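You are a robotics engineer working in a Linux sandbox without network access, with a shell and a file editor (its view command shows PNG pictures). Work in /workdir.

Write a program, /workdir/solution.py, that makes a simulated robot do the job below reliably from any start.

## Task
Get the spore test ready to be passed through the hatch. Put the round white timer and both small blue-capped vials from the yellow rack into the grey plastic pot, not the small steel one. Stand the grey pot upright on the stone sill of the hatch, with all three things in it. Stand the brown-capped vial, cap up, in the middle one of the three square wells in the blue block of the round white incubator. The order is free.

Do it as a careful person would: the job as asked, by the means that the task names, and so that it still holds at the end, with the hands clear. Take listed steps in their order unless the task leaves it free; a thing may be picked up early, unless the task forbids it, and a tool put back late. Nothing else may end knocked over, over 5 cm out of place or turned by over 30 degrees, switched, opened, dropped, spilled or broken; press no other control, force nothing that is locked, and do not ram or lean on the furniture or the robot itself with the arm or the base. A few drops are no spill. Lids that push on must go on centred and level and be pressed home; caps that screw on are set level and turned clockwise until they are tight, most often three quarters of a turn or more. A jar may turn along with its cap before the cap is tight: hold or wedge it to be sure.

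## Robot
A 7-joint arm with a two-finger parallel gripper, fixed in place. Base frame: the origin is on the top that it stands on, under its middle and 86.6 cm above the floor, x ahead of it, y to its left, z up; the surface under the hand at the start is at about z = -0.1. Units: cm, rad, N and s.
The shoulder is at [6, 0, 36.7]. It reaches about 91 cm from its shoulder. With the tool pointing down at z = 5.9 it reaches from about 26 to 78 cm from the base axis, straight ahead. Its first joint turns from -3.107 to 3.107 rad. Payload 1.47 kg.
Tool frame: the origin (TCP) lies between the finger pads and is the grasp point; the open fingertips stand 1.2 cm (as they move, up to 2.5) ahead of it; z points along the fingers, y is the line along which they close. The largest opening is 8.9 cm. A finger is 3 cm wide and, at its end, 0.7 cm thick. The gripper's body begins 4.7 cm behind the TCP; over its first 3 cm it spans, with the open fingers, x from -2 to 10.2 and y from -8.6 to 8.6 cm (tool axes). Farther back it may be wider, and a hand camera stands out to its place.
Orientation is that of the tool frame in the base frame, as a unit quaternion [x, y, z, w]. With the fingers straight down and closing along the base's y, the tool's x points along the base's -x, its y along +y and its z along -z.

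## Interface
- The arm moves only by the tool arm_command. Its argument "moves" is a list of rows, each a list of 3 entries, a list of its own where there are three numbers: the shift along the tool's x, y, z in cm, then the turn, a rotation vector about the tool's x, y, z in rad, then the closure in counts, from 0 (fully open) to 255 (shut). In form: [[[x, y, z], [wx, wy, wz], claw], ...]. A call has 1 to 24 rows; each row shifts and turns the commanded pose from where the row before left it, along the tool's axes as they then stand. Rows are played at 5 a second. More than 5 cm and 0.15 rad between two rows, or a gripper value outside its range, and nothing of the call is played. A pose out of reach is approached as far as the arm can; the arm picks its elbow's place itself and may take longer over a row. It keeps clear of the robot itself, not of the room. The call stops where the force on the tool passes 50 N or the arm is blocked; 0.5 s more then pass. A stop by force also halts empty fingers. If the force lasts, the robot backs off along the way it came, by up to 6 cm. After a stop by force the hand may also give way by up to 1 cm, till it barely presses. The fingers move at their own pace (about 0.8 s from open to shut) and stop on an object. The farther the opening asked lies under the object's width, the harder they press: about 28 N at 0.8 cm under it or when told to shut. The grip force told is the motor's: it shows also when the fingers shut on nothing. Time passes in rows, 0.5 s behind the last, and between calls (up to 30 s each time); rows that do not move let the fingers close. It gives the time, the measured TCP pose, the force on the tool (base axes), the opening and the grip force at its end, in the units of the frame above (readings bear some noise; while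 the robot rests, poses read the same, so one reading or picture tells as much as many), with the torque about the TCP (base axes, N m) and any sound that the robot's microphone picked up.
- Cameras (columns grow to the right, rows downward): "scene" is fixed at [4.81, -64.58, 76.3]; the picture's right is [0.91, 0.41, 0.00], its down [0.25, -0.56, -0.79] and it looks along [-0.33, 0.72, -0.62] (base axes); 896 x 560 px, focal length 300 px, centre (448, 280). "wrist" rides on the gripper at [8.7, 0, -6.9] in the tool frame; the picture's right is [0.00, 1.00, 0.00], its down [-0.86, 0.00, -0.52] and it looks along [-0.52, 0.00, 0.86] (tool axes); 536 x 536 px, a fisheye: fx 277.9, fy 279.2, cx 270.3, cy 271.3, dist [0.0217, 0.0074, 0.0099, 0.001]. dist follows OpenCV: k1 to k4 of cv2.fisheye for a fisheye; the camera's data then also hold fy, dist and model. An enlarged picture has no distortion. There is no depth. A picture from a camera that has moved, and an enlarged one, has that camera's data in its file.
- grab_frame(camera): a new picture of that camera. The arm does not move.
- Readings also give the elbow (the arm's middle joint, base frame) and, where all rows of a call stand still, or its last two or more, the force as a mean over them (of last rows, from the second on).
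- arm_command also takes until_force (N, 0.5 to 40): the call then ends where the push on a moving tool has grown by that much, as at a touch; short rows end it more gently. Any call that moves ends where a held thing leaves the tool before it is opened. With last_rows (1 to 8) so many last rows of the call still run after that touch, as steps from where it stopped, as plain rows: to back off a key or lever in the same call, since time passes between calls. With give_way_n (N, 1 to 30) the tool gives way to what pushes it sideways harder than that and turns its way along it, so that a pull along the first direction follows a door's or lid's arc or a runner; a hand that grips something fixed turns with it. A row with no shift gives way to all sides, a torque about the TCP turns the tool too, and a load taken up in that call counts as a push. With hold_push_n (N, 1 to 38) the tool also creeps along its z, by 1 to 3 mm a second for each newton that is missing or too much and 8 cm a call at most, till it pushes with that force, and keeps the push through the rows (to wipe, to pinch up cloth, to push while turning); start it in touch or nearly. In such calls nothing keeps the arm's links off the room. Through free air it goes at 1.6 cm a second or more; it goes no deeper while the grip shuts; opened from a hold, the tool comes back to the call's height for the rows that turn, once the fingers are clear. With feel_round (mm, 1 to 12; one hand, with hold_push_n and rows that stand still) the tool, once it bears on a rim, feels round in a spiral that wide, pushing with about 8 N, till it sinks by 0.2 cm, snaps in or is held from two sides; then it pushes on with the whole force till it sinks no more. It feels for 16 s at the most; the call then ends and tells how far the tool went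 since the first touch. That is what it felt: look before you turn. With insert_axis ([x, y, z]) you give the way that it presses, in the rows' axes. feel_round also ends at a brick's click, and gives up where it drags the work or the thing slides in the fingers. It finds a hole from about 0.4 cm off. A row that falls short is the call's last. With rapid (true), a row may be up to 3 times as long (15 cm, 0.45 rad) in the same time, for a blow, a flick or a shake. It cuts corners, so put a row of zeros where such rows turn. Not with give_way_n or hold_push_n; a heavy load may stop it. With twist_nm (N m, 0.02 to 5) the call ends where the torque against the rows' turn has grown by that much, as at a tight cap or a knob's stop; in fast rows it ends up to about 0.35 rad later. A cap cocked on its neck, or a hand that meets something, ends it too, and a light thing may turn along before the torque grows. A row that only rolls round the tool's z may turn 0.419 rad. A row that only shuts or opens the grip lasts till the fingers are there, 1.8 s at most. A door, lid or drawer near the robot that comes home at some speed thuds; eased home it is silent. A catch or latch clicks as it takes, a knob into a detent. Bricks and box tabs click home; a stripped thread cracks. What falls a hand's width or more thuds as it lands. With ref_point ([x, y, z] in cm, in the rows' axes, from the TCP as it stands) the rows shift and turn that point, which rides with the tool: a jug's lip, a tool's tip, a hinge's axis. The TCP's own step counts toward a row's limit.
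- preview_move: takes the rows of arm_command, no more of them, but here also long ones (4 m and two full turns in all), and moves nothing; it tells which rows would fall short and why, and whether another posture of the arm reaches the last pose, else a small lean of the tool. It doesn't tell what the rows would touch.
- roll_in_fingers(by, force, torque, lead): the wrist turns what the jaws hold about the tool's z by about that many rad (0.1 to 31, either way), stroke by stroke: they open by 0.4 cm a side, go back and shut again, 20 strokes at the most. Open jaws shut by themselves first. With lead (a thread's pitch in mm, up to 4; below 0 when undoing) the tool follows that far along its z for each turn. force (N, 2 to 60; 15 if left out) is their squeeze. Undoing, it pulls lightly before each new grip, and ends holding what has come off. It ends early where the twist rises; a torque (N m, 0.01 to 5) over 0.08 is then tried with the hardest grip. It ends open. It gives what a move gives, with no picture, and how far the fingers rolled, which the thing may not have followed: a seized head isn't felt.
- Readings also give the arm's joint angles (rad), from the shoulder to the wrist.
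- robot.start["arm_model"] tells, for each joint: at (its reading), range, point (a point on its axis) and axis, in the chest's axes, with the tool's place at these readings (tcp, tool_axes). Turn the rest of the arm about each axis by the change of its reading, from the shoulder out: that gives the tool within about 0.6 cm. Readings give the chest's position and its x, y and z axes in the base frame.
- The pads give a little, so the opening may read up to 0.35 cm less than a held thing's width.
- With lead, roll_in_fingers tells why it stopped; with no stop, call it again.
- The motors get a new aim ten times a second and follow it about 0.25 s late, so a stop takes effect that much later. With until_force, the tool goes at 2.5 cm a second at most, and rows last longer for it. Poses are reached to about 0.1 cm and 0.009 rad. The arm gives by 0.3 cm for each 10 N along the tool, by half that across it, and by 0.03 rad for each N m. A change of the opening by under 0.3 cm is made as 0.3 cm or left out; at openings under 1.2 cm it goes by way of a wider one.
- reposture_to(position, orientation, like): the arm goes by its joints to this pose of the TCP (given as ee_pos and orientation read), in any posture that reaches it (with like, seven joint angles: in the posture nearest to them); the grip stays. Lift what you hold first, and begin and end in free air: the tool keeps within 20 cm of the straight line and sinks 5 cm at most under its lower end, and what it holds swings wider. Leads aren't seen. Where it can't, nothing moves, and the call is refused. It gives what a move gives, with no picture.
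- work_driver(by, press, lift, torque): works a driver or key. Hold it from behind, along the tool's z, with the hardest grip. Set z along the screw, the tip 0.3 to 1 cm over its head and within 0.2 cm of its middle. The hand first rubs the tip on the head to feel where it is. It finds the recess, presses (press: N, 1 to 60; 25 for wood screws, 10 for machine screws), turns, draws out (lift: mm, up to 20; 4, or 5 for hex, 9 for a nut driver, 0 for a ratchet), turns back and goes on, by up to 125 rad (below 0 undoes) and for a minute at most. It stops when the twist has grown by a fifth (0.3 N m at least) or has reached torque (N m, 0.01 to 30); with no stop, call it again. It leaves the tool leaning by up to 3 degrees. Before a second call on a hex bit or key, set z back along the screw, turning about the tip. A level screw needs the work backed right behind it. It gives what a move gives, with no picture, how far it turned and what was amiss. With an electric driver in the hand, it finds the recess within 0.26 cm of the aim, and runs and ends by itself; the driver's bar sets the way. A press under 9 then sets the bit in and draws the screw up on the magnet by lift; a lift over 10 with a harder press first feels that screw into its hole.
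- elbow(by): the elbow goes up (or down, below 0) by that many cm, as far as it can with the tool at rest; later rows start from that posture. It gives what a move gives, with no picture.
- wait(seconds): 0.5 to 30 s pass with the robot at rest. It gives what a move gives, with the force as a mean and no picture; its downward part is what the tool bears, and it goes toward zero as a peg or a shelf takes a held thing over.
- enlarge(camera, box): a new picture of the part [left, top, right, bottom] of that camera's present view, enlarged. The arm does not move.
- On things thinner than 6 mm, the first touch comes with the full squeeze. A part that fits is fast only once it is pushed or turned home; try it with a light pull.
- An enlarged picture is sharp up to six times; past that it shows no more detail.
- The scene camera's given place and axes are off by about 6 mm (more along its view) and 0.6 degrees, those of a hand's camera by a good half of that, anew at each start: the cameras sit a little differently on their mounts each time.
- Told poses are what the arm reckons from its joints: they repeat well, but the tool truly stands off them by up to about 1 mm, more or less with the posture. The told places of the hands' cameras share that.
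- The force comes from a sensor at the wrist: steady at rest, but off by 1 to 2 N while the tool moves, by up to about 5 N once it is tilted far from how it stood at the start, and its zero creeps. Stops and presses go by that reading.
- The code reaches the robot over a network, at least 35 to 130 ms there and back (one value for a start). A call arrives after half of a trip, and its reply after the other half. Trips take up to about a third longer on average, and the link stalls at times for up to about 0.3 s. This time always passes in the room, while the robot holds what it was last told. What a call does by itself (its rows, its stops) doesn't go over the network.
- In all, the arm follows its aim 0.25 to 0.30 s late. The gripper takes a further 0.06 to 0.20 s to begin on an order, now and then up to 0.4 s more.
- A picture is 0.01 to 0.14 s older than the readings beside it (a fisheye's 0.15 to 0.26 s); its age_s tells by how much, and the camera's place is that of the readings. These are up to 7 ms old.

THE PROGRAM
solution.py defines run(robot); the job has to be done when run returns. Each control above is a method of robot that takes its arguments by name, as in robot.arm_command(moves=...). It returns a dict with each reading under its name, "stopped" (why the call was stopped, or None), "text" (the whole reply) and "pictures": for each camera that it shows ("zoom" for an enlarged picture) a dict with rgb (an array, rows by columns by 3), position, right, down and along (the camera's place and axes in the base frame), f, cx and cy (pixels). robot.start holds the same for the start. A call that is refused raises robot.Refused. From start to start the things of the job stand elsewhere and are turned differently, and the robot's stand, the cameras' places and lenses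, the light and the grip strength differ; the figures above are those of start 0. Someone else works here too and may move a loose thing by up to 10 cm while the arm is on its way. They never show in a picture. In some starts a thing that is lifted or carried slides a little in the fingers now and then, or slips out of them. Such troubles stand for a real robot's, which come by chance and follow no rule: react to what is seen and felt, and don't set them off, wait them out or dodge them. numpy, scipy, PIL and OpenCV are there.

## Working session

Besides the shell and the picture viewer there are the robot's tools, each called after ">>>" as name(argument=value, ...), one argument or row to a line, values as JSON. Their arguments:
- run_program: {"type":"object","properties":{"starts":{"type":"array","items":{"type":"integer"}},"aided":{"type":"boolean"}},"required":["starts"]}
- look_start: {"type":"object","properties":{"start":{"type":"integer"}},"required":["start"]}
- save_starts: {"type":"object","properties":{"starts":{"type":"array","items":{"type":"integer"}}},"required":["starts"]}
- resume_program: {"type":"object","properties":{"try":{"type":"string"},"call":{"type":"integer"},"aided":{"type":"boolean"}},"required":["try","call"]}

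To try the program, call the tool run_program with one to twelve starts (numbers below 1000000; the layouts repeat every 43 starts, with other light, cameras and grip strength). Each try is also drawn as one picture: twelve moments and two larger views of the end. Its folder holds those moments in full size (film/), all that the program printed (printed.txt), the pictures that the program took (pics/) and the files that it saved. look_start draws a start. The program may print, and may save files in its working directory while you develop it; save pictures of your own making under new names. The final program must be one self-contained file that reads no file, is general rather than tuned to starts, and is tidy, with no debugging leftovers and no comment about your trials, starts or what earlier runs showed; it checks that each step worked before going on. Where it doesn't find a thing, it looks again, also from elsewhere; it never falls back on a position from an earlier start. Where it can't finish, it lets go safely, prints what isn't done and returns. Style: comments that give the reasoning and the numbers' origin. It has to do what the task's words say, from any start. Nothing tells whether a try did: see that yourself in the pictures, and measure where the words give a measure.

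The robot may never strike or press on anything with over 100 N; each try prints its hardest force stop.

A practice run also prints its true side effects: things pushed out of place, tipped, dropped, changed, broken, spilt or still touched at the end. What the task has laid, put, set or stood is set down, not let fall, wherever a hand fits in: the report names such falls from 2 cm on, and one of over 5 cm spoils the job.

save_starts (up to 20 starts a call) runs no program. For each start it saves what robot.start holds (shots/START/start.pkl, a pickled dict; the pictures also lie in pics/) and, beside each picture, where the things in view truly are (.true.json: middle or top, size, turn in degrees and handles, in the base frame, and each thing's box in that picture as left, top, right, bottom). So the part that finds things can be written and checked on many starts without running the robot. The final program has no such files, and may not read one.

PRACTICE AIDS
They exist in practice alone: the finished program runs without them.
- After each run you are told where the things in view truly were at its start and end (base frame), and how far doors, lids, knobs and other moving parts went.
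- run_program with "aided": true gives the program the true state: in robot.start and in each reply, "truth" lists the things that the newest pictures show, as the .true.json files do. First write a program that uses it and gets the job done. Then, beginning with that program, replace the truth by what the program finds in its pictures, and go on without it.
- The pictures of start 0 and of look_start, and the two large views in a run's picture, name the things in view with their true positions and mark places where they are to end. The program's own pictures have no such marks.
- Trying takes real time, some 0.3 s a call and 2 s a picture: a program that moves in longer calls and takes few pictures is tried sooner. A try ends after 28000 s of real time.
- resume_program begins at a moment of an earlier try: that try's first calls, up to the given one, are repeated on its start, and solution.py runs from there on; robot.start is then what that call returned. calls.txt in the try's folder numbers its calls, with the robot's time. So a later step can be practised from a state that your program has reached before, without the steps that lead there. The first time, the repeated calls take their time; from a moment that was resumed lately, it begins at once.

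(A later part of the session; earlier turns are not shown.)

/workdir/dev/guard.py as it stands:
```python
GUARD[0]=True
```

View /workdir/dev/m2.png

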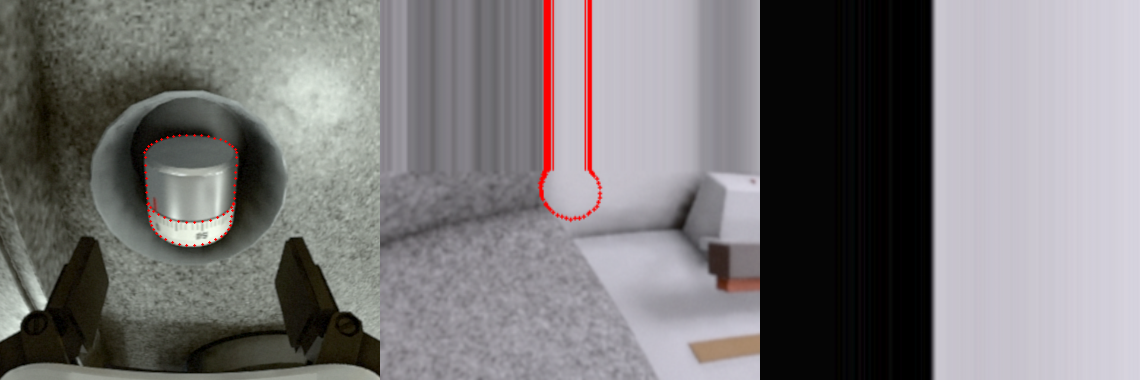

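```bash
cd /workdir && ls && ls src dev && wc -l src/*.py && cat dev/build.sh && cat src/50_job.py
```

```text
data
dev
old
pics
runs
shots
solution.py
src
start0
dev:
build.sh
cam.py
ed.py
fake.py
final.py
guard.py
inject.py
keep.sh
kin.py
layouts.pkl
lib.py
log.py
ls.py
m1.png
m2.png
mont.py
par.sh
src_old
t1.py
t2.py
t2s.py
t3.py
t3s.py
t4.py
t5.py
t6.py
t7.py
t8.py
tab.py
tab2.py
v1.py
v2.py
v3.py
v4.py
x0.pkl

src:
00_head.py
10_arm.py
15_things.py
20_hand.py
30_view.py
35_room.py
38_fit.py
40_find.py
45_round.py
50_job.py
   85 src/00_head.py
  149 src/10_arm.py
  297 src/15_things.py
  166 src/20_hand.py
  146 src/30_view.py
  101 src/35_room.py
  100 src/38_fit.py
  107 src/40_find.py
   63 src/45_round.py
  517 src/50_job.py
 1731 total
#!/bin/bash
cd /workdir
case $1 in
 guard) cat src/*.py dev/log.py dev/guard.py $2 > solution.py;;
 log) cat src/*.py dev/log.py $2 > solution.py;;
 *) cat src/*.py > solution.py;;
esac
python -c "import ast;ast.parse(open('solution.py').read())"; wc -l solution.py


# ---------------------------------------------------------------------------- what is where

# Where the first pictures are taken from: distance from the shoulder toward the rack, height, and
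# the hand's facing and tilt.  The rack stands on the open counter, so there is room above it even
# before the walls are known, and the turns between the pictures calibrate the camera.
OVERVIEW = ((36, 25, 0.0, 0.1), (36, 26, -2.2, 0.7), (56, 18, -0.3, 0.7),
            (56, 26, 1.7, 1.1), (32, 26, 1.3, 1.0), (40, 26, 2.7, 0.7))
WANTED = {Block: 1, Pot: 1, Timer: 1, BrownVial: 1, BlueVial: 2}


class Scene:
    """What the robot has seen of the room, and the looks by which it learns more."""

    def __init__(self, robot):
        self.robot, self.hand = robot, Hand(robot)
        self.eyes = Eyes(robot, self.hand)
        self.bearing = self.hatch = self.rack = None
        self.corridor = []                              # stands in for the room until that is found
        self.things = []
        self.doubted = []                               # places where a close look missed a thing
        self.held = self.grip = None
        self.riders = []                                # what lies in the held thing

    def all(self, kind):
        return [thing for thing in self.things if isinstance(thing, kind)]

    def one(self, kind):
        return next(iter(self.all(kind)), None)

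    def missing(self):
        return [kind for kind, count in WANTED.items() if len(self.all(kind)) < count]

    def contents(self, thing):
        return [other for other in self.things
                if isinstance(thing, Pot) and other is not thing and thing.holds(other.middle)]

    def in_hand(self):
        place, axes = self.hand.measured()
        return self.held.placed(place + axes @ self.grip.foot, axes @ self.grip.axis)

    def obstacles(self, *without):
        gone = [*without, self.held, *self.riders]
        return (STAND + (self.hatch.obstacles() if self.hatch else self.corridor)
                + [thing.distance for thing in [self.rack] + self.things if thing and thing not in gone])

    # ------------------------------------------------------------------------ taking pictures

    def go(self, place, axes):
        """Tells whether the hand could go there."""
        way = self.hand.best_way(place[None, None], axes[None], np.zeros(1), self.obstacles(), WIDE_OPEN)
        return bool(way) and self.hand.travel(way, self.obstacles())

    def hover(self, reach, height, facing, tilt):
        return self.go(self.hand.arm.shoulder * [1, 1, 0] + reach * heading(self.bearing) + height * UP,
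                       tool_axes(self.bearing + facing, tilt))

    def overview(self, twist=0.0):
        views = []
        for reach, height, facing, tilt in OVERVIEW:
            if self.hover(reach, height, facing + twist, tilt):
                self.hand.grip(WIDE_OPEN)
                views.append(self.eyes.snap())
        if not views:
            raise Trouble("there is no free way to any place to look from")
        return views

    def viewpoints(self, point, slant, distance):
        """Poses of the tool whose camera has `point` well within its picture and clear of the
        fingers: places, axes, the lines of sight, and what speaks against each."""
        compass = np.arange(12) * np.pi / 6
        slants = np.repeat([slant, 0.6 * slant], len(compass))[:, None]
        sights = np.sin(slants) * heading(np.tile(compass, 2)) - np.cos(slants) * UP
        rays = point - sights[:, None] * np.arange(2, 9)[:, None]
        cost = 2 * (slant - slants[:, 0]) + (tightness(rays, 0, 1, self.obstacles()) < 0)
        tools = np.array([tool_axes(facing, tilt) for facing in compass for tilt in (0, 0.3, 0.6, 0.9, 1.2)])
        x, y, z = np.moveaxis(sights @ tools, -1, 0)
        off_middle = np.hypot((np.arctan2(-x, z) - 0.22) / 0.3, y / 0.55)
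        tool, sight = np.nonzero(off_middle < 1)
        tools, sights, cost = tools[tool], sights[sight], cost[sight] + 0.2 * off_middle[tool, sight]
        # It backs off along the line of sight until the fingertips are above all things.
        places = point - distance * sights - tools @ CAMERA
        places += sights * np.maximum(ABOVE_ALL + 3 - places[:, 2:], 0) / sights[:, 2:]
        free = tightness(places[:, None], 0, 12, STAND) == 1    # nearer, the arm folds onto itself
        return places[free], tools[free], sights[free], cost[free]

    def look_at(self, point, size, slant, distance, count):
        """Pictures of `point` from `count` sides, about `slant` off the vertical; enlarged to
        `size` cm unless that is None."""
        hand, views = self.hand, []
        places, axes, sights, cost = self.viewpoints(point, slant, distance)
        for _ in range(count + 2):
            way = len(views) < count and hand.best_way(places[:, None], axes, cost, self.obstacles(), hand.opening)
            if not way:
                break
            if hand.travel(way, self.obstacles()):
                views.append(self.eyes.look(point, size))
            apart = np.arccos(np.clip(sights @ sights[way.index], -1, 1))
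            cost = cost + np.maximum(3 * (1.6 * slant - apart), apart - 1.6 * slant)     # best a third round
        return views

    # ------------------------------------------------------------------------ finding

    def get_bearings(self):
        """The rack lies along the counter.  Until the room is found, the arm keeps above all
        things, and strays no farther from that line than it already is or the overview needs."""
        hand = self.hand
        rack = find_rack([View(picture) for picture in self.robot.start["pictures"].values()], 0)
        for _ in range(3):
            if not rack:                                # a quarter turn on the spot shows more
                hand.slide(hand.place, turn(np.pi / 2 * UP) @ hand.axes, until_force=10)
                rack = find_rack([self.eyes.snap()], 0)
        if not rack:
            raise Trouble("the yellow rack doesn't show")
        self.bearing = azimuth(rack.middle - hand.arm.shoulder)
        centres, radii, wanted = hand.arm.balls(hand.posture[None], hand_balls(hand.opening))
        self.corridor = [floor(ABOVE_ALL)]
        for side in heading(rack.yaw + np.array([0.5, -0.5]) * np.pi):
            limit = max((centres @ side + radii + wanted).max(), rack.middle @ side + 31)
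            self.corridor.append(lambda p, side=side, limit=limit: limit - p @ side)

    def find_room(self, views):
        found = calibrate(views)
        if found:
            self.eyes.fix, counter = found
            self.hatch = find_hatch(views, counter, self.bearing)
        return self.hatch

    def note(self, thing):
        """Takes a newly found thing in place of the one of its kind that was known."""
        if thing:
            self.things = [other for other in self.things if type(other) is not type(thing)] + [thing]

    def find_things(self, views):
        packed = Counter(type(thing) for thing in self.contents(self.one(Pot)))
        self.rack, self.things = find_rack(views, self.hatch.corner[2]) or self.rack, []
        self.note(find_block(views, self.hatch, self.obstacles()))
        self.note(find_standing(Pot, views, self.hatch, self.obstacles()))
        self.note(find_timer(views, self.hatch, self.obstacles()))
        self.note(find_standing(SteelPot, views, self.hatch, self.obstacles()))
        # The wells and the pot only show what is in them from close above.
        for thing in self.all((Block, Pot)):
            close = self.look_at(thing.middle, thing.close_up, slant=0.3, distance=19, count=2)
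            seen = find_near(thing, close, self.obstacles(thing), 0.3)
            if close and not seen:
                self.doubt(thing)
            self.note(seen)
            views = views + close
        # Only views from all round tell a timer that stands from one that has fallen over.
        for timer in set(self.all(Timer)) - set(self.contents(self.one(Pot))):
            views = views + self.look_at(timer.middle, None, slant=0.62, distance=24, count=3)
        self.note(find_timer(views, self.hatch, self.obstacles(self.one(Timer)), self.one(Pot)))
        for kind in BrownVial, BlueVial:
            self.find_vials(kind, views, packed[kind])

    def find_vials(self, kind, views, packed):
        """Blue vials in the pot need no closer look, and of the `packed` ones some may lie hidden
        on its floor.  Still, a vial that plainly shows outside the pot goes before them."""
        pot = kind is BlueVial and self.one(Pot)
        spots, inside = [], []
        for look in kind.skins:
            found = find_spots(views, look, self.hatch, self.obstacles())
            spots += [(votes, spot) for votes, spot in found if not (pot and pot.holds(spot))]
            inside += [kind(np.r_[spot[:2], pot.at(POT_FLOOR)[2]])
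                       for _, spot in found if pot and pot.holds(spot)][len(inside):]
        if pot:
            inside += [kind(pot.at(POT_FLOOR + CAP_RADIUS), heading(k)) for k in range(len(inside), packed)]
        looks = 0
        for votes, spot in sorted(spots, key=lambda spot: -spot[0]):
            if (len(self.all(kind)) + len(inside) * (votes < 2) < WANTED[kind] and looks < WANTED[kind] + 2
                    and all(vial.distance(spot) > 0.9 for vial in self.all(Vial))):
                looks += 1
                self.things += filter(None, [self.inspect(kind, spot)])
        self.things += inside[:WANTED[kind] - len(self.all(kind))]

    def inspect(self, kind, spot):
        """A vial is small and may lean or lie, so it gets a close look from three sides."""
        views = self.look_at(spot - 0.5 * UP, 12, slant=0.62, distance=21, count=3)
        return fit_vial(kind, views, spot, self.hatch, self.obstacles())

    def survey(self):
        """Finds everything afresh.  What doesn't show is looked for along the counter and the sill."""
        if self.bearing is None:
            self.get_bearings()
        views = self.overview()
        if not (self.hatch or self.find_room(views) or self.find_room(views + self.overview(0.5))):
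            raise Trouble("the counter and the hatch don't show")
        self.find_things(views)
        if self.missing():
            for y, x in itertools.product((-48, -20, 6), range(-70, 50, 22)):
                views += self.look_at(self.hatch.outward([x, y, 4]), None, slant=0.25, distance=28, count=1)
            self.find_things(views)

    def doubt(self, thing):
        """A thing that a close look misses has been moved.  But if it was missed here before and
        then found here again, it is the close look that errs, as it may in the hand's shadow."""
        if all(np.linalg.norm(thing.middle - place) > 0.6 for place in self.doubted):
            self.doubted.append(thing.middle)
            raise Trouble(f"the {thing.name} isn't where it was")

    def confirm(self, thing, within=0.9):
        """Makes sure from where the hand is that `thing` still stands in its place, and mends
        that place by what little it is off."""
        view = self.eyes.look(thing.middle, thing.close_up, [self.in_hand().rings()] if self.held else [])
        seen = find_near(thing, [view], self.obstacles(thing))
        if seen is None or np.linalg.norm(seen.middle - thing.middle) > within:
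            self.doubt(thing)
            seen = thing
        shift = (seen.middle - thing.middle) * [1, 1, 0]
        for part in [thing] + self.contents(thing):
            part.foot = part.foot + shift
        return shift


# ---------------------------------------------------------------------------- the job

# Where a thing is to be let go, what speaks against that, and whether it rests on something there.
Goal = namedtuple("Goal", "foot cost axis rests", defaults=(0, UP, True))
PATIENCE = 6                                            # tries for each thing


class Job(Scene):
    def __init__(self, robot):
        super().__init__(robot)
        self.shunned = []                               # grasps that failed: (place, closing line)
        self.taken_with = None                          # the tool's axes as it took the held thing
        self.slipped = set()                            # the kinds that last left the fingers by a slip
        self.failures = Trouble, robot.Refused

    # ------------------------------------------------------------------------ choosing a grip

    def way_to_take(self, thing, grip, goal=None):
        """To the thing where it is, or where it would be if it were put on `goal`."""
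        there = thing.placed(goal.foot, goal.axis) if goal else thing
        places, axes = there.tool_poses(grip)
        cost = 2.0 * there.lies * np.abs(axes[:, 2, 1])     # both fingers are to reach as low
        for place, line in self.shunned:
            cost += 0.4 * (np.linalg.norm(places - place, axis=1) < 4) * (np.abs(axes[:, :, 1] @ line) > 0.85)
        gone = [thing] + (self.contents(thing) if goal else [])
        return self.hand.best_way(np.stack([places + axes @ grip.way, places], 1), axes, cost,
                                  self.obstacles(*gone), grip.jaws.wide)

    def way_to_put(self, thing, grip, goals, drop):
        """Straight down by `drop` onto one of the goals, and away again with open fingers."""
        if not goals:
            return None
        poses = [thing.placed(goal.foot, goal.axis).tool_poses(grip) for goal in goals]
        places, axes = (np.concatenate(part) for part in zip(*poses))
        cost = np.repeat([goal.cost for goal in goals], len(places) // len(goals))
        return self.hand.best_way(np.stack([places + drop * UP, places, places + axes @ grip.way], 1), axes,
                                  cost, self.obstacles(thing, *self.contents(thing)), grip.jaws.release)

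    def choose_grip(self, thing, goals, drop):
        """The grip that leaves most room both where the thing is and where it is to go, and the
        way to it; None if there is none."""
        best, best_merit = None, -np.inf
        for grip in thing.grips():
            if 2 - grip.cost < best_merit + 0.25:       # it couldn't be much better
                continue
            take = self.way_to_take(thing, grip)
            put = take and self.way_to_put(thing, grip, goals, drop)
            if put and take.merit + put.merit - grip.cost > best_merit:
                best, best_merit = (grip, take), take.merit + put.merit - grip.cost
        return best

    # ------------------------------------------------------------------------ taking and putting

    def holding(self):
        return bool(self.held) and self.grip.jaws.least < self.hand.opening < self.grip.jaws.most

    def hold(self, thing, grip):
        """Notes how `thing` sits in the fingers, or with None that they are empty."""
        self.held, self.grip, self.riders, self.taken_with = thing, grip, self.contents(thing), self.hand.axes
        self.hand.load, self.hand.level = NO_LOAD, None
        if thing:
            points = thing.placed(grip.foot, grip.axis).rings(count=12)
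            self.hand.load = np.column_stack([points, np.zeros(len(points)), np.full(len(points), 1.8)])
            self.hand.level = grip.axis if isinstance(thing, Pot) and not thing.lies else None

    def let_go(self, opening):
        hand, way = self.hand, self.grip.way
        hand.grip(opening)
        self.hold(None, None)
        hand.slide(hand.place + hand.axes @ way, speed=4)

    def approach(self, way):
        if not self.hand.travel(way, self.obstacles()):
            raise Trouble("there is no free way for the arm")

    def take(self, thing, grip, way):
        hand = self.hand
        hand.grip(grip.jaws.wide)
        self.approach(way)
        above, place = way.stops + self.confirm(thing)
        hand.slide(above)
        blocked = hand.slide(place, speed=1.2 if thing.lies else 2.5, until_force=5)
        if blocked and thing.lies and hand.place[2] < place[2] + 2 * SLACK:     # they met what it lies on
            place = hand.place + 0.15 * UP
            blocked = hand.slide(place)
        if not blocked:
            self.confirm(thing, within=1.5)
            hand.grip(grip.jaws.shut)
        self.hold(thing, grip)
        if blocked or not self.holding():
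            self.shunned.append((place, way.axes[:, 1]))
            self.let_go(grip.jaws.wide)
            raise Trouble(f"the fingers {'met something beside' if blocked else 'missed'} the {thing.name}")
        # A vial leaves its hole along its own axis; what stands under the edge of the robot's
        # plate comes out from under it.
        up = UP if thing.lies else thing.axis
        if tightness(thing.rings() + 3 * up, 0, 1, STAND) < 0.7:
            up = unit(up + 1.2 * heading(azimuth(thing.foot)))
        stopped = hand.slide(place + 0.6 * UP, speed=3) or hand.slide(hand.place + 6 * up, speed=5)
        if stopped or not self.holding():
            raise Trouble(f"lifting the {thing.name} failed ({stopped or 'it slipped'})")

    def lower(self, place, rests, snug):
        """Down until the held thing touches, or only to `place` if it won't rest there; tells whether
        it got to about that height.  A stop comes 0.3 s late, so the hand creeps wherever it may touch."""
        hand = self.hand
        touched = (hand.slide(place + 1.0 * UP, speed=0.6 if snug else 1.5, until_force=4)
                   or hand.slide(place - 1.2 * UP if rests else place, speed=0.6, until_force=4))
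        if not self.holding():
            raise Trouble(f"the {self.held.name} slipped out of the fingers")
        # It touches early by as much as it has slid in the fingers; on a rim, by 2.4 cm or more.
        return (touched or not rests) and hand.place[2] < place[2] + 2

    def put(self, goals, drop, onto=None):
        """Sets the held thing down on one of the goals, which belong to the thing `onto`."""
        hand, thing = self.hand, self.held
        way = self.way_to_put(thing, self.grip, goals, drop)
        if not way:
            raise Trouble(f"there is no room to put the {thing.name}")
        self.approach(way)
        above, place, _ = way.stops + (self.confirm(onto) if onto else 0)
        # The pads centre a thing across, but along their width it may sit askew: so if it lands on
        # a rim, that is the direction in which to try again.
        for off in np.outer((0, 0.4, -0.4, 0.8, -0.8), unit(np.cross(way.axes[:, 1], UP))):
            hand.slide(above + off)
            if self.lower(place + off, goals[0].rests, snug=isinstance(onto, Block)):
                break
            hand.slide(above + off, speed=4)
        else:
            raise Trouble(f"the {thing.name} didn't come to rest where it should")

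        foot, spin = place + off + way.axes @ self.grip.foot, hand.axes @ self.taken_with.T
        for rider in self.riders:
            rider.foot, rider.axis = foot + spin @ (rider.foot - thing.foot), spin @ rider.axis
        thing.foot, thing.axis = foot, way.axes @ self.grip.axis
        self.slipped.discard(type(thing))
        self.let_go(self.grip.jaws.release)

    def move(self, thing, goals, drop=3.0, onto=None):
        """Tells whether any grip had room at both ends."""
        choice = self.choose_grip(thing, goals, drop)
        if choice:
            self.take(thing, *choice)
            self.put(goals, drop, onto)
            self.confirm(thing, within=2.5)
        return bool(choice)

    def stand_up(self, thing):
        """Stands a fallen thing on a bare place, and tells whether it could.  If it lies against
        something or too far off for that, it is laid on such a place first."""
        if self.is_bare(thing.middle[None], thing)[0] and self.move(thing, self.free_spots(thing)):
            return True
        return self.move(thing, self.free_spots(thing, lying=True)) and self.move(thing, self.free_spots(thing))

    def carry(self, thing, goals, drop=3.0, onto=None):
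        """What stands too awkwardly for one grip goes by way of a bare place."""
        if thing.lies and not self.stand_up(thing):
            raise Trouble(f"no grip on the fallen {thing.name} has room")
        if not (self.move(thing, goals, drop, onto)
                or self.move(thing, self.free_spots(thing)) and self.move(thing, goals, drop, onto)):
            raise Trouble(f"no grip on the {thing.name} has room")

    def is_bare(self, spots, thing):
        """Whether the counter under each spot has room for the thing and the fingers round it."""
        size = max(thing.profile[:, 1].max(), thing.profile[-1, 0] / 2) + 2.5
        rings = Thing(self.hatch.corner[2] * UP).rings([(0.2, share * size) for share in (0.3, 0.65, 1)])
        others = self.obstacles(thing, *self.contents(thing))
        return tightness(spots[:, None] * [1, 1, 0] + rings, 0, 1, others) > 0

    def free_spots(self, thing, lying=False):
        """Bare places on the counter near the thing, well in from the edges and in easy reach, from
        which the hand can take it again."""
        spots = self.hatch.outward(level_grid((-24, 12 - COUNTER_DEPTH), (30, -10), 2, 0).reshape(-1, 3))
        spots = spots[self.is_bare(spots, thing)]
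        reach = np.linalg.norm((spots - self.hand.arm.shoulder)[:, :2], axis=1)
        awkward = np.abs(reach - np.clip(reach, 32, 52))
        cost = 0.01 * np.linalg.norm((spots - thing.foot)[:, :2], axis=1) + 0.03 * awkward
        axis = heading(azimuth(thing.axis)) if lying else UP
        if lying:
            spots = spots + thing.profile[:, 1].max() * UP - thing.profile[-1, 0] / 2 * axis
        goals, grip = [], next(thing.placed(thing.foot, axis).grips())
        for k in np.argsort(cost)[:150:5]:
            way = self.way_to_take(thing, grip, Goal(spots[k], 0, axis))
            if way:
                goals.append(Goal(spots[k], cost[k] + 0.3 * (1 - way.merit), axis))
        return goals

    def set_aside(self, thing):
        self.carry(thing, self.free_spots(thing))

    def free_hand(self):
        """What the hand still holds goes back where it stood, or else to a bare place; it comes
        down from above all things, as one of them may have been moved."""
        hand, thing = self.hand, self.held
        for goals in [Goal(thing.foot)] * (not thing.lies), self.free_spots(thing, thing.lies):
            if self.holding():
                with contextlib.suppress(*self.failures):
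                    self.put(goals, 8.0)
        if self.holding():                              # as a last resort, right where it is
            hand.slide(hand.place - 40 * UP, speed=1.5, until_force=4)
        if self.held:
            self.slipped.add(type(thing))
            self.let_go(self.grip.jaws.release)

    # ------------------------------------------------------------------------ the steps

    def incubate(self, vial):
        block = self.one(Block)
        self.carry(vial, [Goal(block.foot)], BLOCK_TOP - WELL_FLOOR + 2, block)

    def places_in(self, pot, thing, short):
        """Goals that end `short` of the pot's floor.  The timer goes to one side.  That leaves a sickle
        for the vials, the first of which keeps off its widest place, so that the second finds room too."""
        timer, goals = self.one(Timer), []
        inside = [other for other in self.contents(pot) if other is not thing]
        height, half_width = thing.profile.max(0)
        radii = (1.2,) if thing is timer else (3.2, 3.45, 3.7)      # the floor's own is 4.5
        for radius, angle in itertools.product(radii, np.arange(36) * np.pi / 18):
            foot = pot.at(POT_FLOOR + short) + (radius + POT_SLOPE * short) * heading(angle)
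            axis = foot + np.outer(np.linspace(0, height, 8), UP)
            gap = min([other.distance(axis).min() - half_width for other in inside], default=1)
            cost = max(0.7 - gap, 0)
            if inside == [timer] and not timer.lies:
                cost += 2 * abs(abs(wrap(angle - azimuth(pot.foot - timer.foot))) - 0.35)
            if gap > 0.1:
                goals.append(Goal(foot, cost, rests=not short))
        return sorted(goals, key=lambda goal: goal.cost)[:30] if inside else goals

    def pack(self, thing):
        """Beside a timer that has got into the pot's middle and had to be left there, the fingers don't
        fit in far enough to stand a vial on the floor.  They then let go of it from as low as they can."""
        pot, drop = self.one(Pot), POT_HEIGHT + 2
        for short in 0, 0.6, 1.2, 1.9, 3.0:
            goals = self.places_in(pot, thing, short)
            if any(self.way_to_put(thing, grip, goals, drop) for grip in thing.placed(thing.foot).grips()):
                return self.carry(thing, goals, drop, pot)
        raise Trouble(f"there is no room for the {thing.name} in the pot")

    def shelve(self, pot):
        # Near the jamb the sill is in easy reach; the pot goes well in from its edge.
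        goals = [Goal(self.hatch.outward([x, 12, SILL_HEIGHT]), 0.01 * abs(x + 20)) for x in (-14, -20, -26, -32)]
        self.carry(pot, goals, 2.0)

    def loose(self):
        """What belongs in the pot and isn't in it."""
        things = self.all(Timer) + sorted(self.all(BlueVial), key=lambda vial: vial.lies)
        return [thing for thing in things if thing not in self.contents(self.one(Pot))]

    def unincubated(self):
        return [vial for vial in self.all(BrownVial) if not any(block.holds(vial) for block in self.all(Block))]

    def open_steps(self, given_up):
        """What is left to do, in order, as (step, thing)."""
        steps = [(self.incubate, vial) for vial in self.unincubated() if self.one(Block)]
        for pot in self.all(Pot):
            # A timer that slipped into the pot leaves the fingers no room, so it is put in anew.
            fallen_in = [timer for timer in self.all(Timer) if Timer in self.slipped and pot.holds(timer.middle)]
            loose = [thing for thing in fallen_in + self.loose() if type(thing) not in given_up]
            if loose and self.hatch.inward(pot.foot)[2] > 1:    # under the sash the hand has no room
                steps.append((self.set_aside, pot))
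            steps += [(self.pack, thing) for thing in loose]
            if loose or not self.hatch.bears(pot):
                steps.append((self.shelve, pot))
        return [(step, thing) for step, thing in steps if type(thing) not in given_up]

    def report(self):
        for kind in self.missing():
            print(f"Not done: the {kind.name} wasn't found.")
        for vial in self.unincubated():
            print(f"Not done: the {vial.name} doesn't stand in the middle well.")
        for thing in self.loose():
            print(f"Not done: the {thing.name} isn't in the grey pot.")
        for pot in self.all(Pot):
            if not self.hatch.bears(pot):
                print(f"Not done: the {pot.name} doesn't stand on the sill.")

    def work(self):
        """Looks, does what is left, and looks again, until a look finds nothing left to do."""
        tries, blind = Counter(), 0
        while blind < PATIENCE:
            try:
                blind += 1
                self.survey()
                blind = 0
                steps = self.open_steps([kind for kind in tries if tries[kind] >= PATIENCE * WANTED[kind]])
                if not steps:
                    break
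                for step, thing in steps:
                    tries[type(thing)] += 1
                    step(thing)
            except self.failures as trouble:
                print(f"Looking again: {trouble}.")
                if self.held:
                    self.free_hand()
        with contextlib.suppress(*self.failures):
            if self.hatch:
                self.hover(*OVERVIEW[0])
        self.report()


def run(robot):
    Job(robot).work()
```

```bash
cd /workdir && cat src/00_head.py src/15_things.py
```

```text
"""Get the spore test ready to be passed through the hatch.

The brown-capped vial goes into the incubator's middle well, the timer and both blue-capped vials
go into the grey pot, and the pot then goes onto the sill.

The program works in rounds.  A round begins with a survey by the hand's camera, which finds the
hatch and every thing afresh; what is left to do follows from that alone.  A thing is looked at
again before it is gripped, is lowered until it is felt to touch, and is looked at once more when
the fingers have left it.  Whatever goes wrong (a thing was moved, a grip missed, a thing slipped)
ends the round, and the next one takes things as they then are.  The job is done when a survey
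finds nothing left to do.

All lengths are in cm and all angles in rad, in the robot's base frame.
"""
import contextlib
import itertools
from collections import Counter, namedtuple

import cv2
import numpy as np
from scipy.ndimage import gaussian_filter1d
from scipy.optimize import least_squares
from scipy.sparse.csgraph import dijkstra
from scipy.spatial.transform import Rotation

UP = np.array([0.0, 0.0, 1.0])

# Sizes of the things, triangulated from enlarged pictures.  Heights count from the foot.
POT_RIM, POT_FOOT, POT_HEIGHT = 6.15, 4.88, 6.02        # outer radii, and the height
POT_WALL, POT_FLOOR = 0.45, 0.35                        # thicknesses, as the fingers feel them
POT_SLOPE = (POT_RIM - POT_FOOT) / POT_HEIGHT
TIMER_RADIUS, TIMER_BASE, TIMER_HEIGHT = 3.1, 3.5, 6.15  # the white dial begins where the base ends
VIAL_LENGTH, CAP_LENGTH, CAP_RADIUS, TUBE_RADIUS = 5.6, 1.6, 0.6, 0.5
RACK_LENGTH, RACK_WIDTH, RACK_BAR, RACK_TOP, RACK_FLOOR = 26.0, 6.4, 2.7, 3.0, 0.6
BLOCK_LENGTH, BLOCK_WIDTH, BLOCK_TOP, WELL_FLOOR = 7.65, 2.48, 7.0, 4.0
WELL_SIDE, WELL_PITCH = 1.48, 2.6
INCUBATOR_RADIUS = 6.2

# The hatch, measured likewise: heights above the counter, depths from the sill's front edge.
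SILL_HEIGHT, SILL_DEPTH, SPLASHBACK, COUNTER_DEPTH = 7.8, 20.3, 2.0, 62.0
HATCH_WIDTH, SASH_HEIGHT, END_WALL = 84.0, 53.5, 52.0
WALL_END = (4.4, -0.7)                                  # where the wall's foot ends, from the jamb

# Heights found by eye are good to about this much.  What things rest on counts as that much lower,
# or fingers that reach for a fallen vial would never seem to have room.
SLACK = 0.2
# Nothing on the counter is taller than a vial in its well, and the counter lies within 1 cm of z = 0.
ABOVE_ALL = WELL_FLOOR + VIAL_LENGTH + 1.0


class Trouble(Exception):
    """A step didn't work out; the job looks again and takes it up anew."""


def unit(v):
    return np.asarray(v, float) / np.linalg.norm(v, axis=-1, keepdims=True)


def heading(angle):
    """Level unit vector(s) at this azimuth."""
    angle = np.asarray(angle, float)
    return np.stack([np.cos(angle), np.sin(angle), np.zeros_like(angle)], -1)


def azimuth(v):
    return np.arctan2(v[..., 1], v[..., 0])


def wrap(angle):
    return (angle + np.pi) % (2 * np.pi) - np.pi


def turn(rotation_vector):
    return Rotation.from_rotvec(rotation_vector).as_matrix()


def frame(axis, side):
    """Right-handed axes with z along `axis` and y as near to `side` as can be."""
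    x = unit(np.cross(side, axis))
    return np.column_stack([x, np.cross(axis, x), axis])


def tool_axes(facing, tilt):
    """Fingers down and the camera toward azimuth `facing`; `tilt` swings the fingertips that way."""
    return Rotation.from_euler("ZYX", [facing, -tilt, np.pi]).as_matrix()


# ---------------------------------------------------------------------------- the things

# How a thing sits in the fingers: its foot and its axis in the tool's frame, the way by which the
# empty fingers leave it, their openings, and what speaks against it.  The openings are those to
# come with, to ask for, to let go with, and the least and most that they read while they hold it.
Grip = namedtuple("Grip", "foot axis way jaws cost")
Jaws = namedtuple("Jaws", "wide shut release least most")
BACK = np.array([0.0, 0.0, -1.0])


def tilted(tilt):
    """Where "up" is in the tool's frame when the tool is tilted by so much."""
    return np.array([np.sin(tilt), 0.0, -np.cos(tilt)])


class Thing:
    """A round thing, placed by the middle of its underside and the direction of its axis.  Scores
    run from 0 to 1; an outline laid onto the bare stone gets about 0.3 from the speckle alone."""

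    name = ""
    profile = np.zeros((0, 2))      # (height, radius) along its outside
    creases = ()                    # the corners of the profile that show as a line all round
    skins = {}                      # its telling looks, each with the rings (height, radius) that have it
    least = (0.42, 0.0)             # the least scores for outline and skin at which it counts as seen
    enough = 0.42                   # the outline's score that does without the skin, where it is expected
    merit = 0.0                     # how well it fitted the pictures in which it was found
    close_up = None                 # the width of an enlarged picture of it, if it needs one

    def __init__(self, foot, axis=UP):
        self.foot, self.axis = np.array(foot, float), unit(axis)

    def placed(self, foot, axis=UP):
        return type(self)(foot, axis)

    def at(self, height):
        return self.foot + np.multiply.outer(height, self.axis)

    @property
    def middle(self):
        return self.at(self.profile[-1, 0] / 2)

    @property
    def lies(self):
        return self.axis[2] < 0.8

    @property
    def axes(self):
        return frame(self.axis, np.cross(UP, self.axis) + [0, 1e-6, 0])

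    def polar(self, p):
        """How far points lie along the axis, and how far from it."""
        height = (p - self.foot) @ self.axis
        return height, np.linalg.norm(p - self.at(height), axis=-1)

    def rings(self, profile=None, count=16):
        round_it = heading(np.arange(count) * 2 * np.pi / count) @ self.axes.T
        return np.vstack([self.at(height) + radius * round_it
                          for height, radius in (self.profile if profile is None else profile)])

    def skin_points(self, look, eye):
        return self.rings(self.skins[look], 8)

    def distance(self, p):
        height, out = self.polar(p)
        return corner_distance(np.stack([out - np.interp(height, *self.profile.T),
                                         np.maximum(-height, height - self.profile[-1, 0])], -1))

    def moved(self, shift, swing):
        """Turned about its middle by the rotation vector `swing`, and shifted."""
        swing = turn(swing)
        return self.placed(self.middle + shift + swing @ (self.foot - self.middle), swing @ self.axis)

    def outline(self, eye):
        """Evenly spaced points on the edges that show from `eye`, the direction in which the edge
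        runs at each, and the spacing."""
        spacing = self.profile[:, 1].max() / 6
        corners = np.vstack([(0, 0), self.profile, (self.profile[-1, 0], 0)])
        local = (eye - self.foot) @ self.axes
        axes = self.axes @ turn(azimuth(local) * UP)
        # Each band between two corners faces the eye up to some angle on either side.
        rise, growth = np.diff(corners, axis=0).T + [[1e-9], [0]]
        flush = corners[:-1, 1] + growth / rise * (local[2] - corners[:-1, 0])
        facing = np.arccos(np.clip(flush / (np.hypot(*local[:2]) + 1e-9), -1, 1))
        points, runs = [], []
        for k, (height, radius) in enumerate(self.profile):
            first = 0 if k in self.creases else facing[k:k + 2].min()
            arc = np.arange(first + spacing / radius / 2, facing[k:k + 2].max(), spacing / radius)
            points.append(radius * heading(np.r_[arc, -arc]) + height * UP)
            runs.append(heading(np.r_[arc, -arc] + np.pi / 2))
            if 0 < facing[k + 1] < np.pi:
                shares = np.arange(spacing / 2, rise[k + 1], spacing)[:, None] / rise[k + 1]
                for side in heading([facing[k + 1], -facing[k + 1]]):
                    run = growth[k + 1] * side + rise[k + 1] * UP
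                    points.append(radius * side + height * UP + shares * run)
                    runs.append(unit(run) + 0 * shares)
        return self.foot + np.vstack(points) @ axes.T, np.vstack(runs) @ axes.T, spacing

    def tool_poses(self, grip, count=24):
        """The poses of the tool that hold it so: the grip may turn round the thing's axis."""
        spins = turn(np.outer(np.arange(count) * 2 * np.pi / count, UP))
        axes = self.axes @ spins @ frame(grip.axis, [0, 1, 0] if abs(grip.axis[1]) < 0.9 else [1, 0, 0]).T
        return self.foot - axes @ grip.foot, axes


class Vial(Thing):
    profile = np.array([(0, TUBE_RADIUS), (VIAL_LENGTH - CAP_LENGTH, TUBE_RADIUS),
                        (VIAL_LENGTH - CAP_LENGTH, CAP_RADIUS), (VIAL_LENGTH, CAP_RADIUS)])
    creases, close_up, least, enough = (2, 3), 7, (0.33, 0.3), 0.55
    tilts, depth, release = (), 0, 0

    @classmethod
    def under(cls, cap, axis):
        return cls(cap - (VIAL_LENGTH - CAP_LENGTH / 2) * unit(axis), axis)

    @property
    def cap(self):
        return self.at(VIAL_LENGTH - CAP_LENGTH / 2)

    @staticmethod
    def jaws(width, wide, release):
        """Asking for 0.6 under the width squeezes the thin plastic with less than the full 28 N."""
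        return Jaws(wide, width - 0.6, release, width - 0.3, width + 0.3)

    def grips(self):
        tip = fingertip(2 * CAP_RADIUS)
        if not self.lies:
            # The fingertips end `depth` under the top of the cap, near their lower corner.
            jaws = self.jaws(2 * CAP_RADIUS, 3.0, self.release)
            for rank, tilt in enumerate(self.tilts):
                foot = np.array([-1.1 * np.sin(tilt), 0, tip]) - (VIAL_LENGTH - self.depth) * tilted(tilt)
                yield Grip(foot, tilted(tilt), 6 * tilted(tilt), jaws, 0.03 * rank)
            return
        # Aslant across the cap, a quarter turn stands the vial up with the hand still above it.
        # Across its purple end it can at least be lifted away from what its cap points at.
        for height, radius, tilts in ((VIAL_LENGTH - CAP_LENGTH / 2, CAP_RADIUS, (1.1, 1.3, -0.8, -1.4)),
                                      (1.0, TUBE_RADIUS, (1.7, -1.7, 2.3, -2.0))):
            for rank, tilt in enumerate(tilts):
                up = tilted(tilt - np.sign(tilt) * np.pi / 2)
                corner = np.array([-1.5 * np.sign(up[0]), 0, tip])      # 0.15 above the counter
                foot = corner + (radius - 0.15) * up - height * tilted(tilt)
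                yield Grip(foot, tilted(tilt), 6 * BACK, self.jaws(2 * radius, 2.4, 2.6), 0.05 * rank)
        # By its two ends it can't be stood up, but it can be lifted from close beside a wall.
        jaws = self.jaws(VIAL_LENGTH, 6.8, 6.6)
        for aside in (0, 1.1, -1.1):
            foot = np.array([aside, -VIAL_LENGTH / 2, fingertip(VIAL_LENGTH) - 0.05])
            yield Grip(foot, np.array([0, 1.0, 0]), 6 * BACK, jaws, 0.1 * abs(aside) - 0.6)


class BlueVial(Vial):
    """Held high up and let go narrowly: beside the timer the pot is hardly wider than the fingers."""
    name, colour = "blue-capped vial", "blue"
    # One has a label round its cap, so from the side it is known by its purple end.
    skins = {colour: [(VIAL_LENGTH - 0.1, 0.3)], "purple": [(0.6, 0.2), (1.6, 0.2)]}
    tilts, depth, release = (0.3, 0.0, 0.6, 0.9, -0.3), 1.15, 1.65


class BrownVial(Vial):
    """The incubator may stand so far off that only a tilted hand reaches it."""
    name, colour = "brown-capped vial", "brown"
    skins = {colour: [(VIAL_LENGTH - 0.3, 0.3)]}
    tilts, depth, release = (0.7, 0.85, 0.55, 1.0, 0.3), 1.5, 2.2


class Timer(Thing):
    name, skins = "timer", {"white": [(4.3, 1.2), (5.0, 2.0), (5.8, 1.2)]}
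    profile = np.array([(0, 3.0), (TIMER_BASE, TIMER_RADIUS), (5.45, 3.02), (TIMER_HEIGHT, 1.8)])
    creases, least = (1,), (0.5, 0.45)

    def distance(self, p):
        """From a plain cylinder round it: the fingers don't count on room at its rounded top."""
        height, out = self.polar(p)
        return corner_distance(np.stack([out - TIMER_RADIUS, np.maximum(-height, height - TIMER_HEIGHT)], -1))

    def skin_points(self, look, eye):
        """Those that its grey base doesn't hide."""
        points = super().skin_points(look, eye)
        height, out = self.polar(points + unit(eye - points) * np.arange(1, 7)[:, None, None])
        return points[~((height < TIMER_BASE) & (out < TIMER_RADIUS)).any(0)]

    def grips(self):
        """Wide open fingers forgive more; only narrow ones get at it in the pot."""
        yield from self.grips_with(Jaws(8.0, 0, 6.8, 5.6, 6.7), 0)
        yield from self.grips_with(Jaws(6.8, 0, 6.8, 5.6, 6.7), 1.5)

    def grips_with(self, jaws, cost):
        tip = fingertip(2 * TIMER_RADIUS)
        if not self.lies:
            # The pads reach down onto the base, so that they don't turn the dial.  The timer sits off
            # their middle: it can then stand at one side of the pot while they stay clear of that.
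            for tilt, aside in [*itertools.product((0, 0.2, -0.2, -0.35), (0.7, -0.7)), (-0.7, 0.7), (0.7, -0.7)]:
                height = 2.0 + 1.5 * abs(np.sin(tilt)) + aside * np.sin(tilt)
                foot = np.array([aside, 0, tip]) - height * tilted(tilt)
                yield Grip(foot, tilted(tilt), 7.5 * tilted(tilt), jaws, cost + 0.6 * abs(tilt))
            return
        # Like a vial: aslant across the base, for a quarter turn; else square across it, or by its two ends.
        for tilt in (1.0, 0.7, -0.6, -2.2, np.pi / 2, -np.pi / 2):
            yield Grip(np.array([0, 0, tip - 0.5]) - 1.9 * tilted(tilt), tilted(tilt), 8 * BACK, jaws, cost)
        for rank, depth in enumerate((1.0, -0.1), 1):
            foot = np.array([0, -TIMER_HEIGHT / 2, tip - depth])
            yield Grip(foot, np.array([0, 1.0, 0]), 8 * BACK, jaws, cost + 0.1 * rank)


class Pot(Thing):
    name = "grey pot"
    profile = np.array([(0, POT_FOOT), (POT_HEIGHT, POT_RIM)])
    creases = (1,)

    def distance(self, p):
        """From its wall, thickened outward so that it can't slip between a finger's test points."""
        height, out = self.polar(p)
        out = out - np.interp(height, *self.profile.T) + POT_WALL
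        return corner_distance(np.stack([np.maximum(-out, out - 1.5),
                                         np.maximum(-height, height - POT_HEIGHT)], -1))

    def outline(self, eye):
        """On the near side it is the rim's inner edge that stands out, against the dark inside."""
        points, runs, spacing = super().outline(eye)
        height, _ = self.polar(points)
        outward = unit(points - self.at(height))
        near = (height > POT_HEIGHT - 0.01) & (((eye - points) * (outward - POT_SLOPE * self.axis)).sum(1) > 0)
        return points - 0.25 * near[:, None] * outward, runs, spacing

    def holds(self, point):
        height, out = self.polar(point)
        return -2 < height < POT_HEIGHT + 0.5 and out < np.interp(height, *self.profile.T)

    def grips(self):
        # It is wider than the hand opens, so the fingers pinch its wall, 2.6 deep and along its slope.
        lean = np.arctan(POT_SLOPE)
        for tilt, side in itertools.product((0, 0.25, -0.25), (1, -1)):
            skew = turn([0, -tilt, 0])
            axis = skew @ [0, -side * np.sin(lean), -np.cos(lean)]
            outward = skew @ [0, side * np.cos(lean), -np.sin(lean)]
            foot = -0.1 * UP - (POT_RIM - POT_WALL) * outward - POT_HEIGHT * axis
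            yield Grip(foot, axis, 6 * BACK, Jaws(2.0, 0, 2.0, 0.1, 1.3), abs(tilt))


class SteelPot(Thing):
    name = "steel pot"
    profile = np.array([(0, 2.9), (4.35, 3.8)])
    creases = (1,)


class Rack:
    """`middle` is that of its top, `yaw` its direction."""

    def __init__(self, middle, yaw):
        self.middle, self.yaw = middle, yaw

    def distance(self, p):
        """From its narrow bar with the holes, or from its wide foot."""
        return np.minimum(*(box((-RACK_LENGTH / 2, -width / 2, -RACK_TOP), (RACK_LENGTH / 2, width / 2, top),
                                self.middle, self.yaw)(p)
                            for width, top in ((RACK_BAR, 0), (RACK_WIDTH, RACK_FLOOR - RACK_TOP - SLACK))))


class Block:
    """The incubator's blue block: `foot` is the floor of its middle well, `yaw` its direction."""

    name, skins, close_up, least, enough = "incubator", ["blue"], 12, (0.45, 0.6), 0.55

    def __init__(self, foot, yaw):
        self.foot, self.yaw = foot, yaw

    @property
    def middle(self):
        return self.foot + (BLOCK_TOP - WELL_FLOOR) * UP

    def distance(self, p):
        return post(self.middle, INCUBATOR_RADIUS)(p)

    def holds(self, vial):
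        # The well lets a vial lean by 13 degrees at most, which puts its cap 0.9 off the middle.
        off = vial.cap - vial.placed(self.foot).cap
        return np.linalg.norm(off[:2]) < 1.1 and abs(off[2]) < 0.9 and not vial.lies

    def skin_points(self, look, eye):
        spots = itertools.product(WELL_PITCH * np.arange(-1, 1.5, 0.5), (-1, 1), [0])
        return self.middle + np.array(list(spots)) @ turn(self.yaw * UP).T

    def moved(self, shift, swing):
        return Block(self.foot + shift, self.yaw + swing[2])

    def outline(self, eye):
        """The edges of its top and of the three wells, like Thing.outline."""
        spacing, points, runs = 0.2, [], []
        wells = [(k * WELL_PITCH, (WELL_SIDE, WELL_SIDE)) for k in (-1, 0, 1)]
        for middle, size in [(0, (BLOCK_LENGTH, BLOCK_WIDTH))] + wells:
            for k, side in itertools.product((0, 1), (-0.5, 0.5)):
                run, across = np.eye(3)[[k, 1 - k]]
                steps = np.linspace(spacing - size[k] / 2, size[k] / 2 - spacing, int(size[k] / spacing))[:, None]
                points.append([middle, 0, 0] + side * size[1 - k] * across + steps * run)
                runs.append(run + 0 * steps)
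        axes = turn(self.yaw * UP)
        return self.middle + np.vstack(points) @ axes.T, np.vstack(runs) @ axes.T, spacing
```

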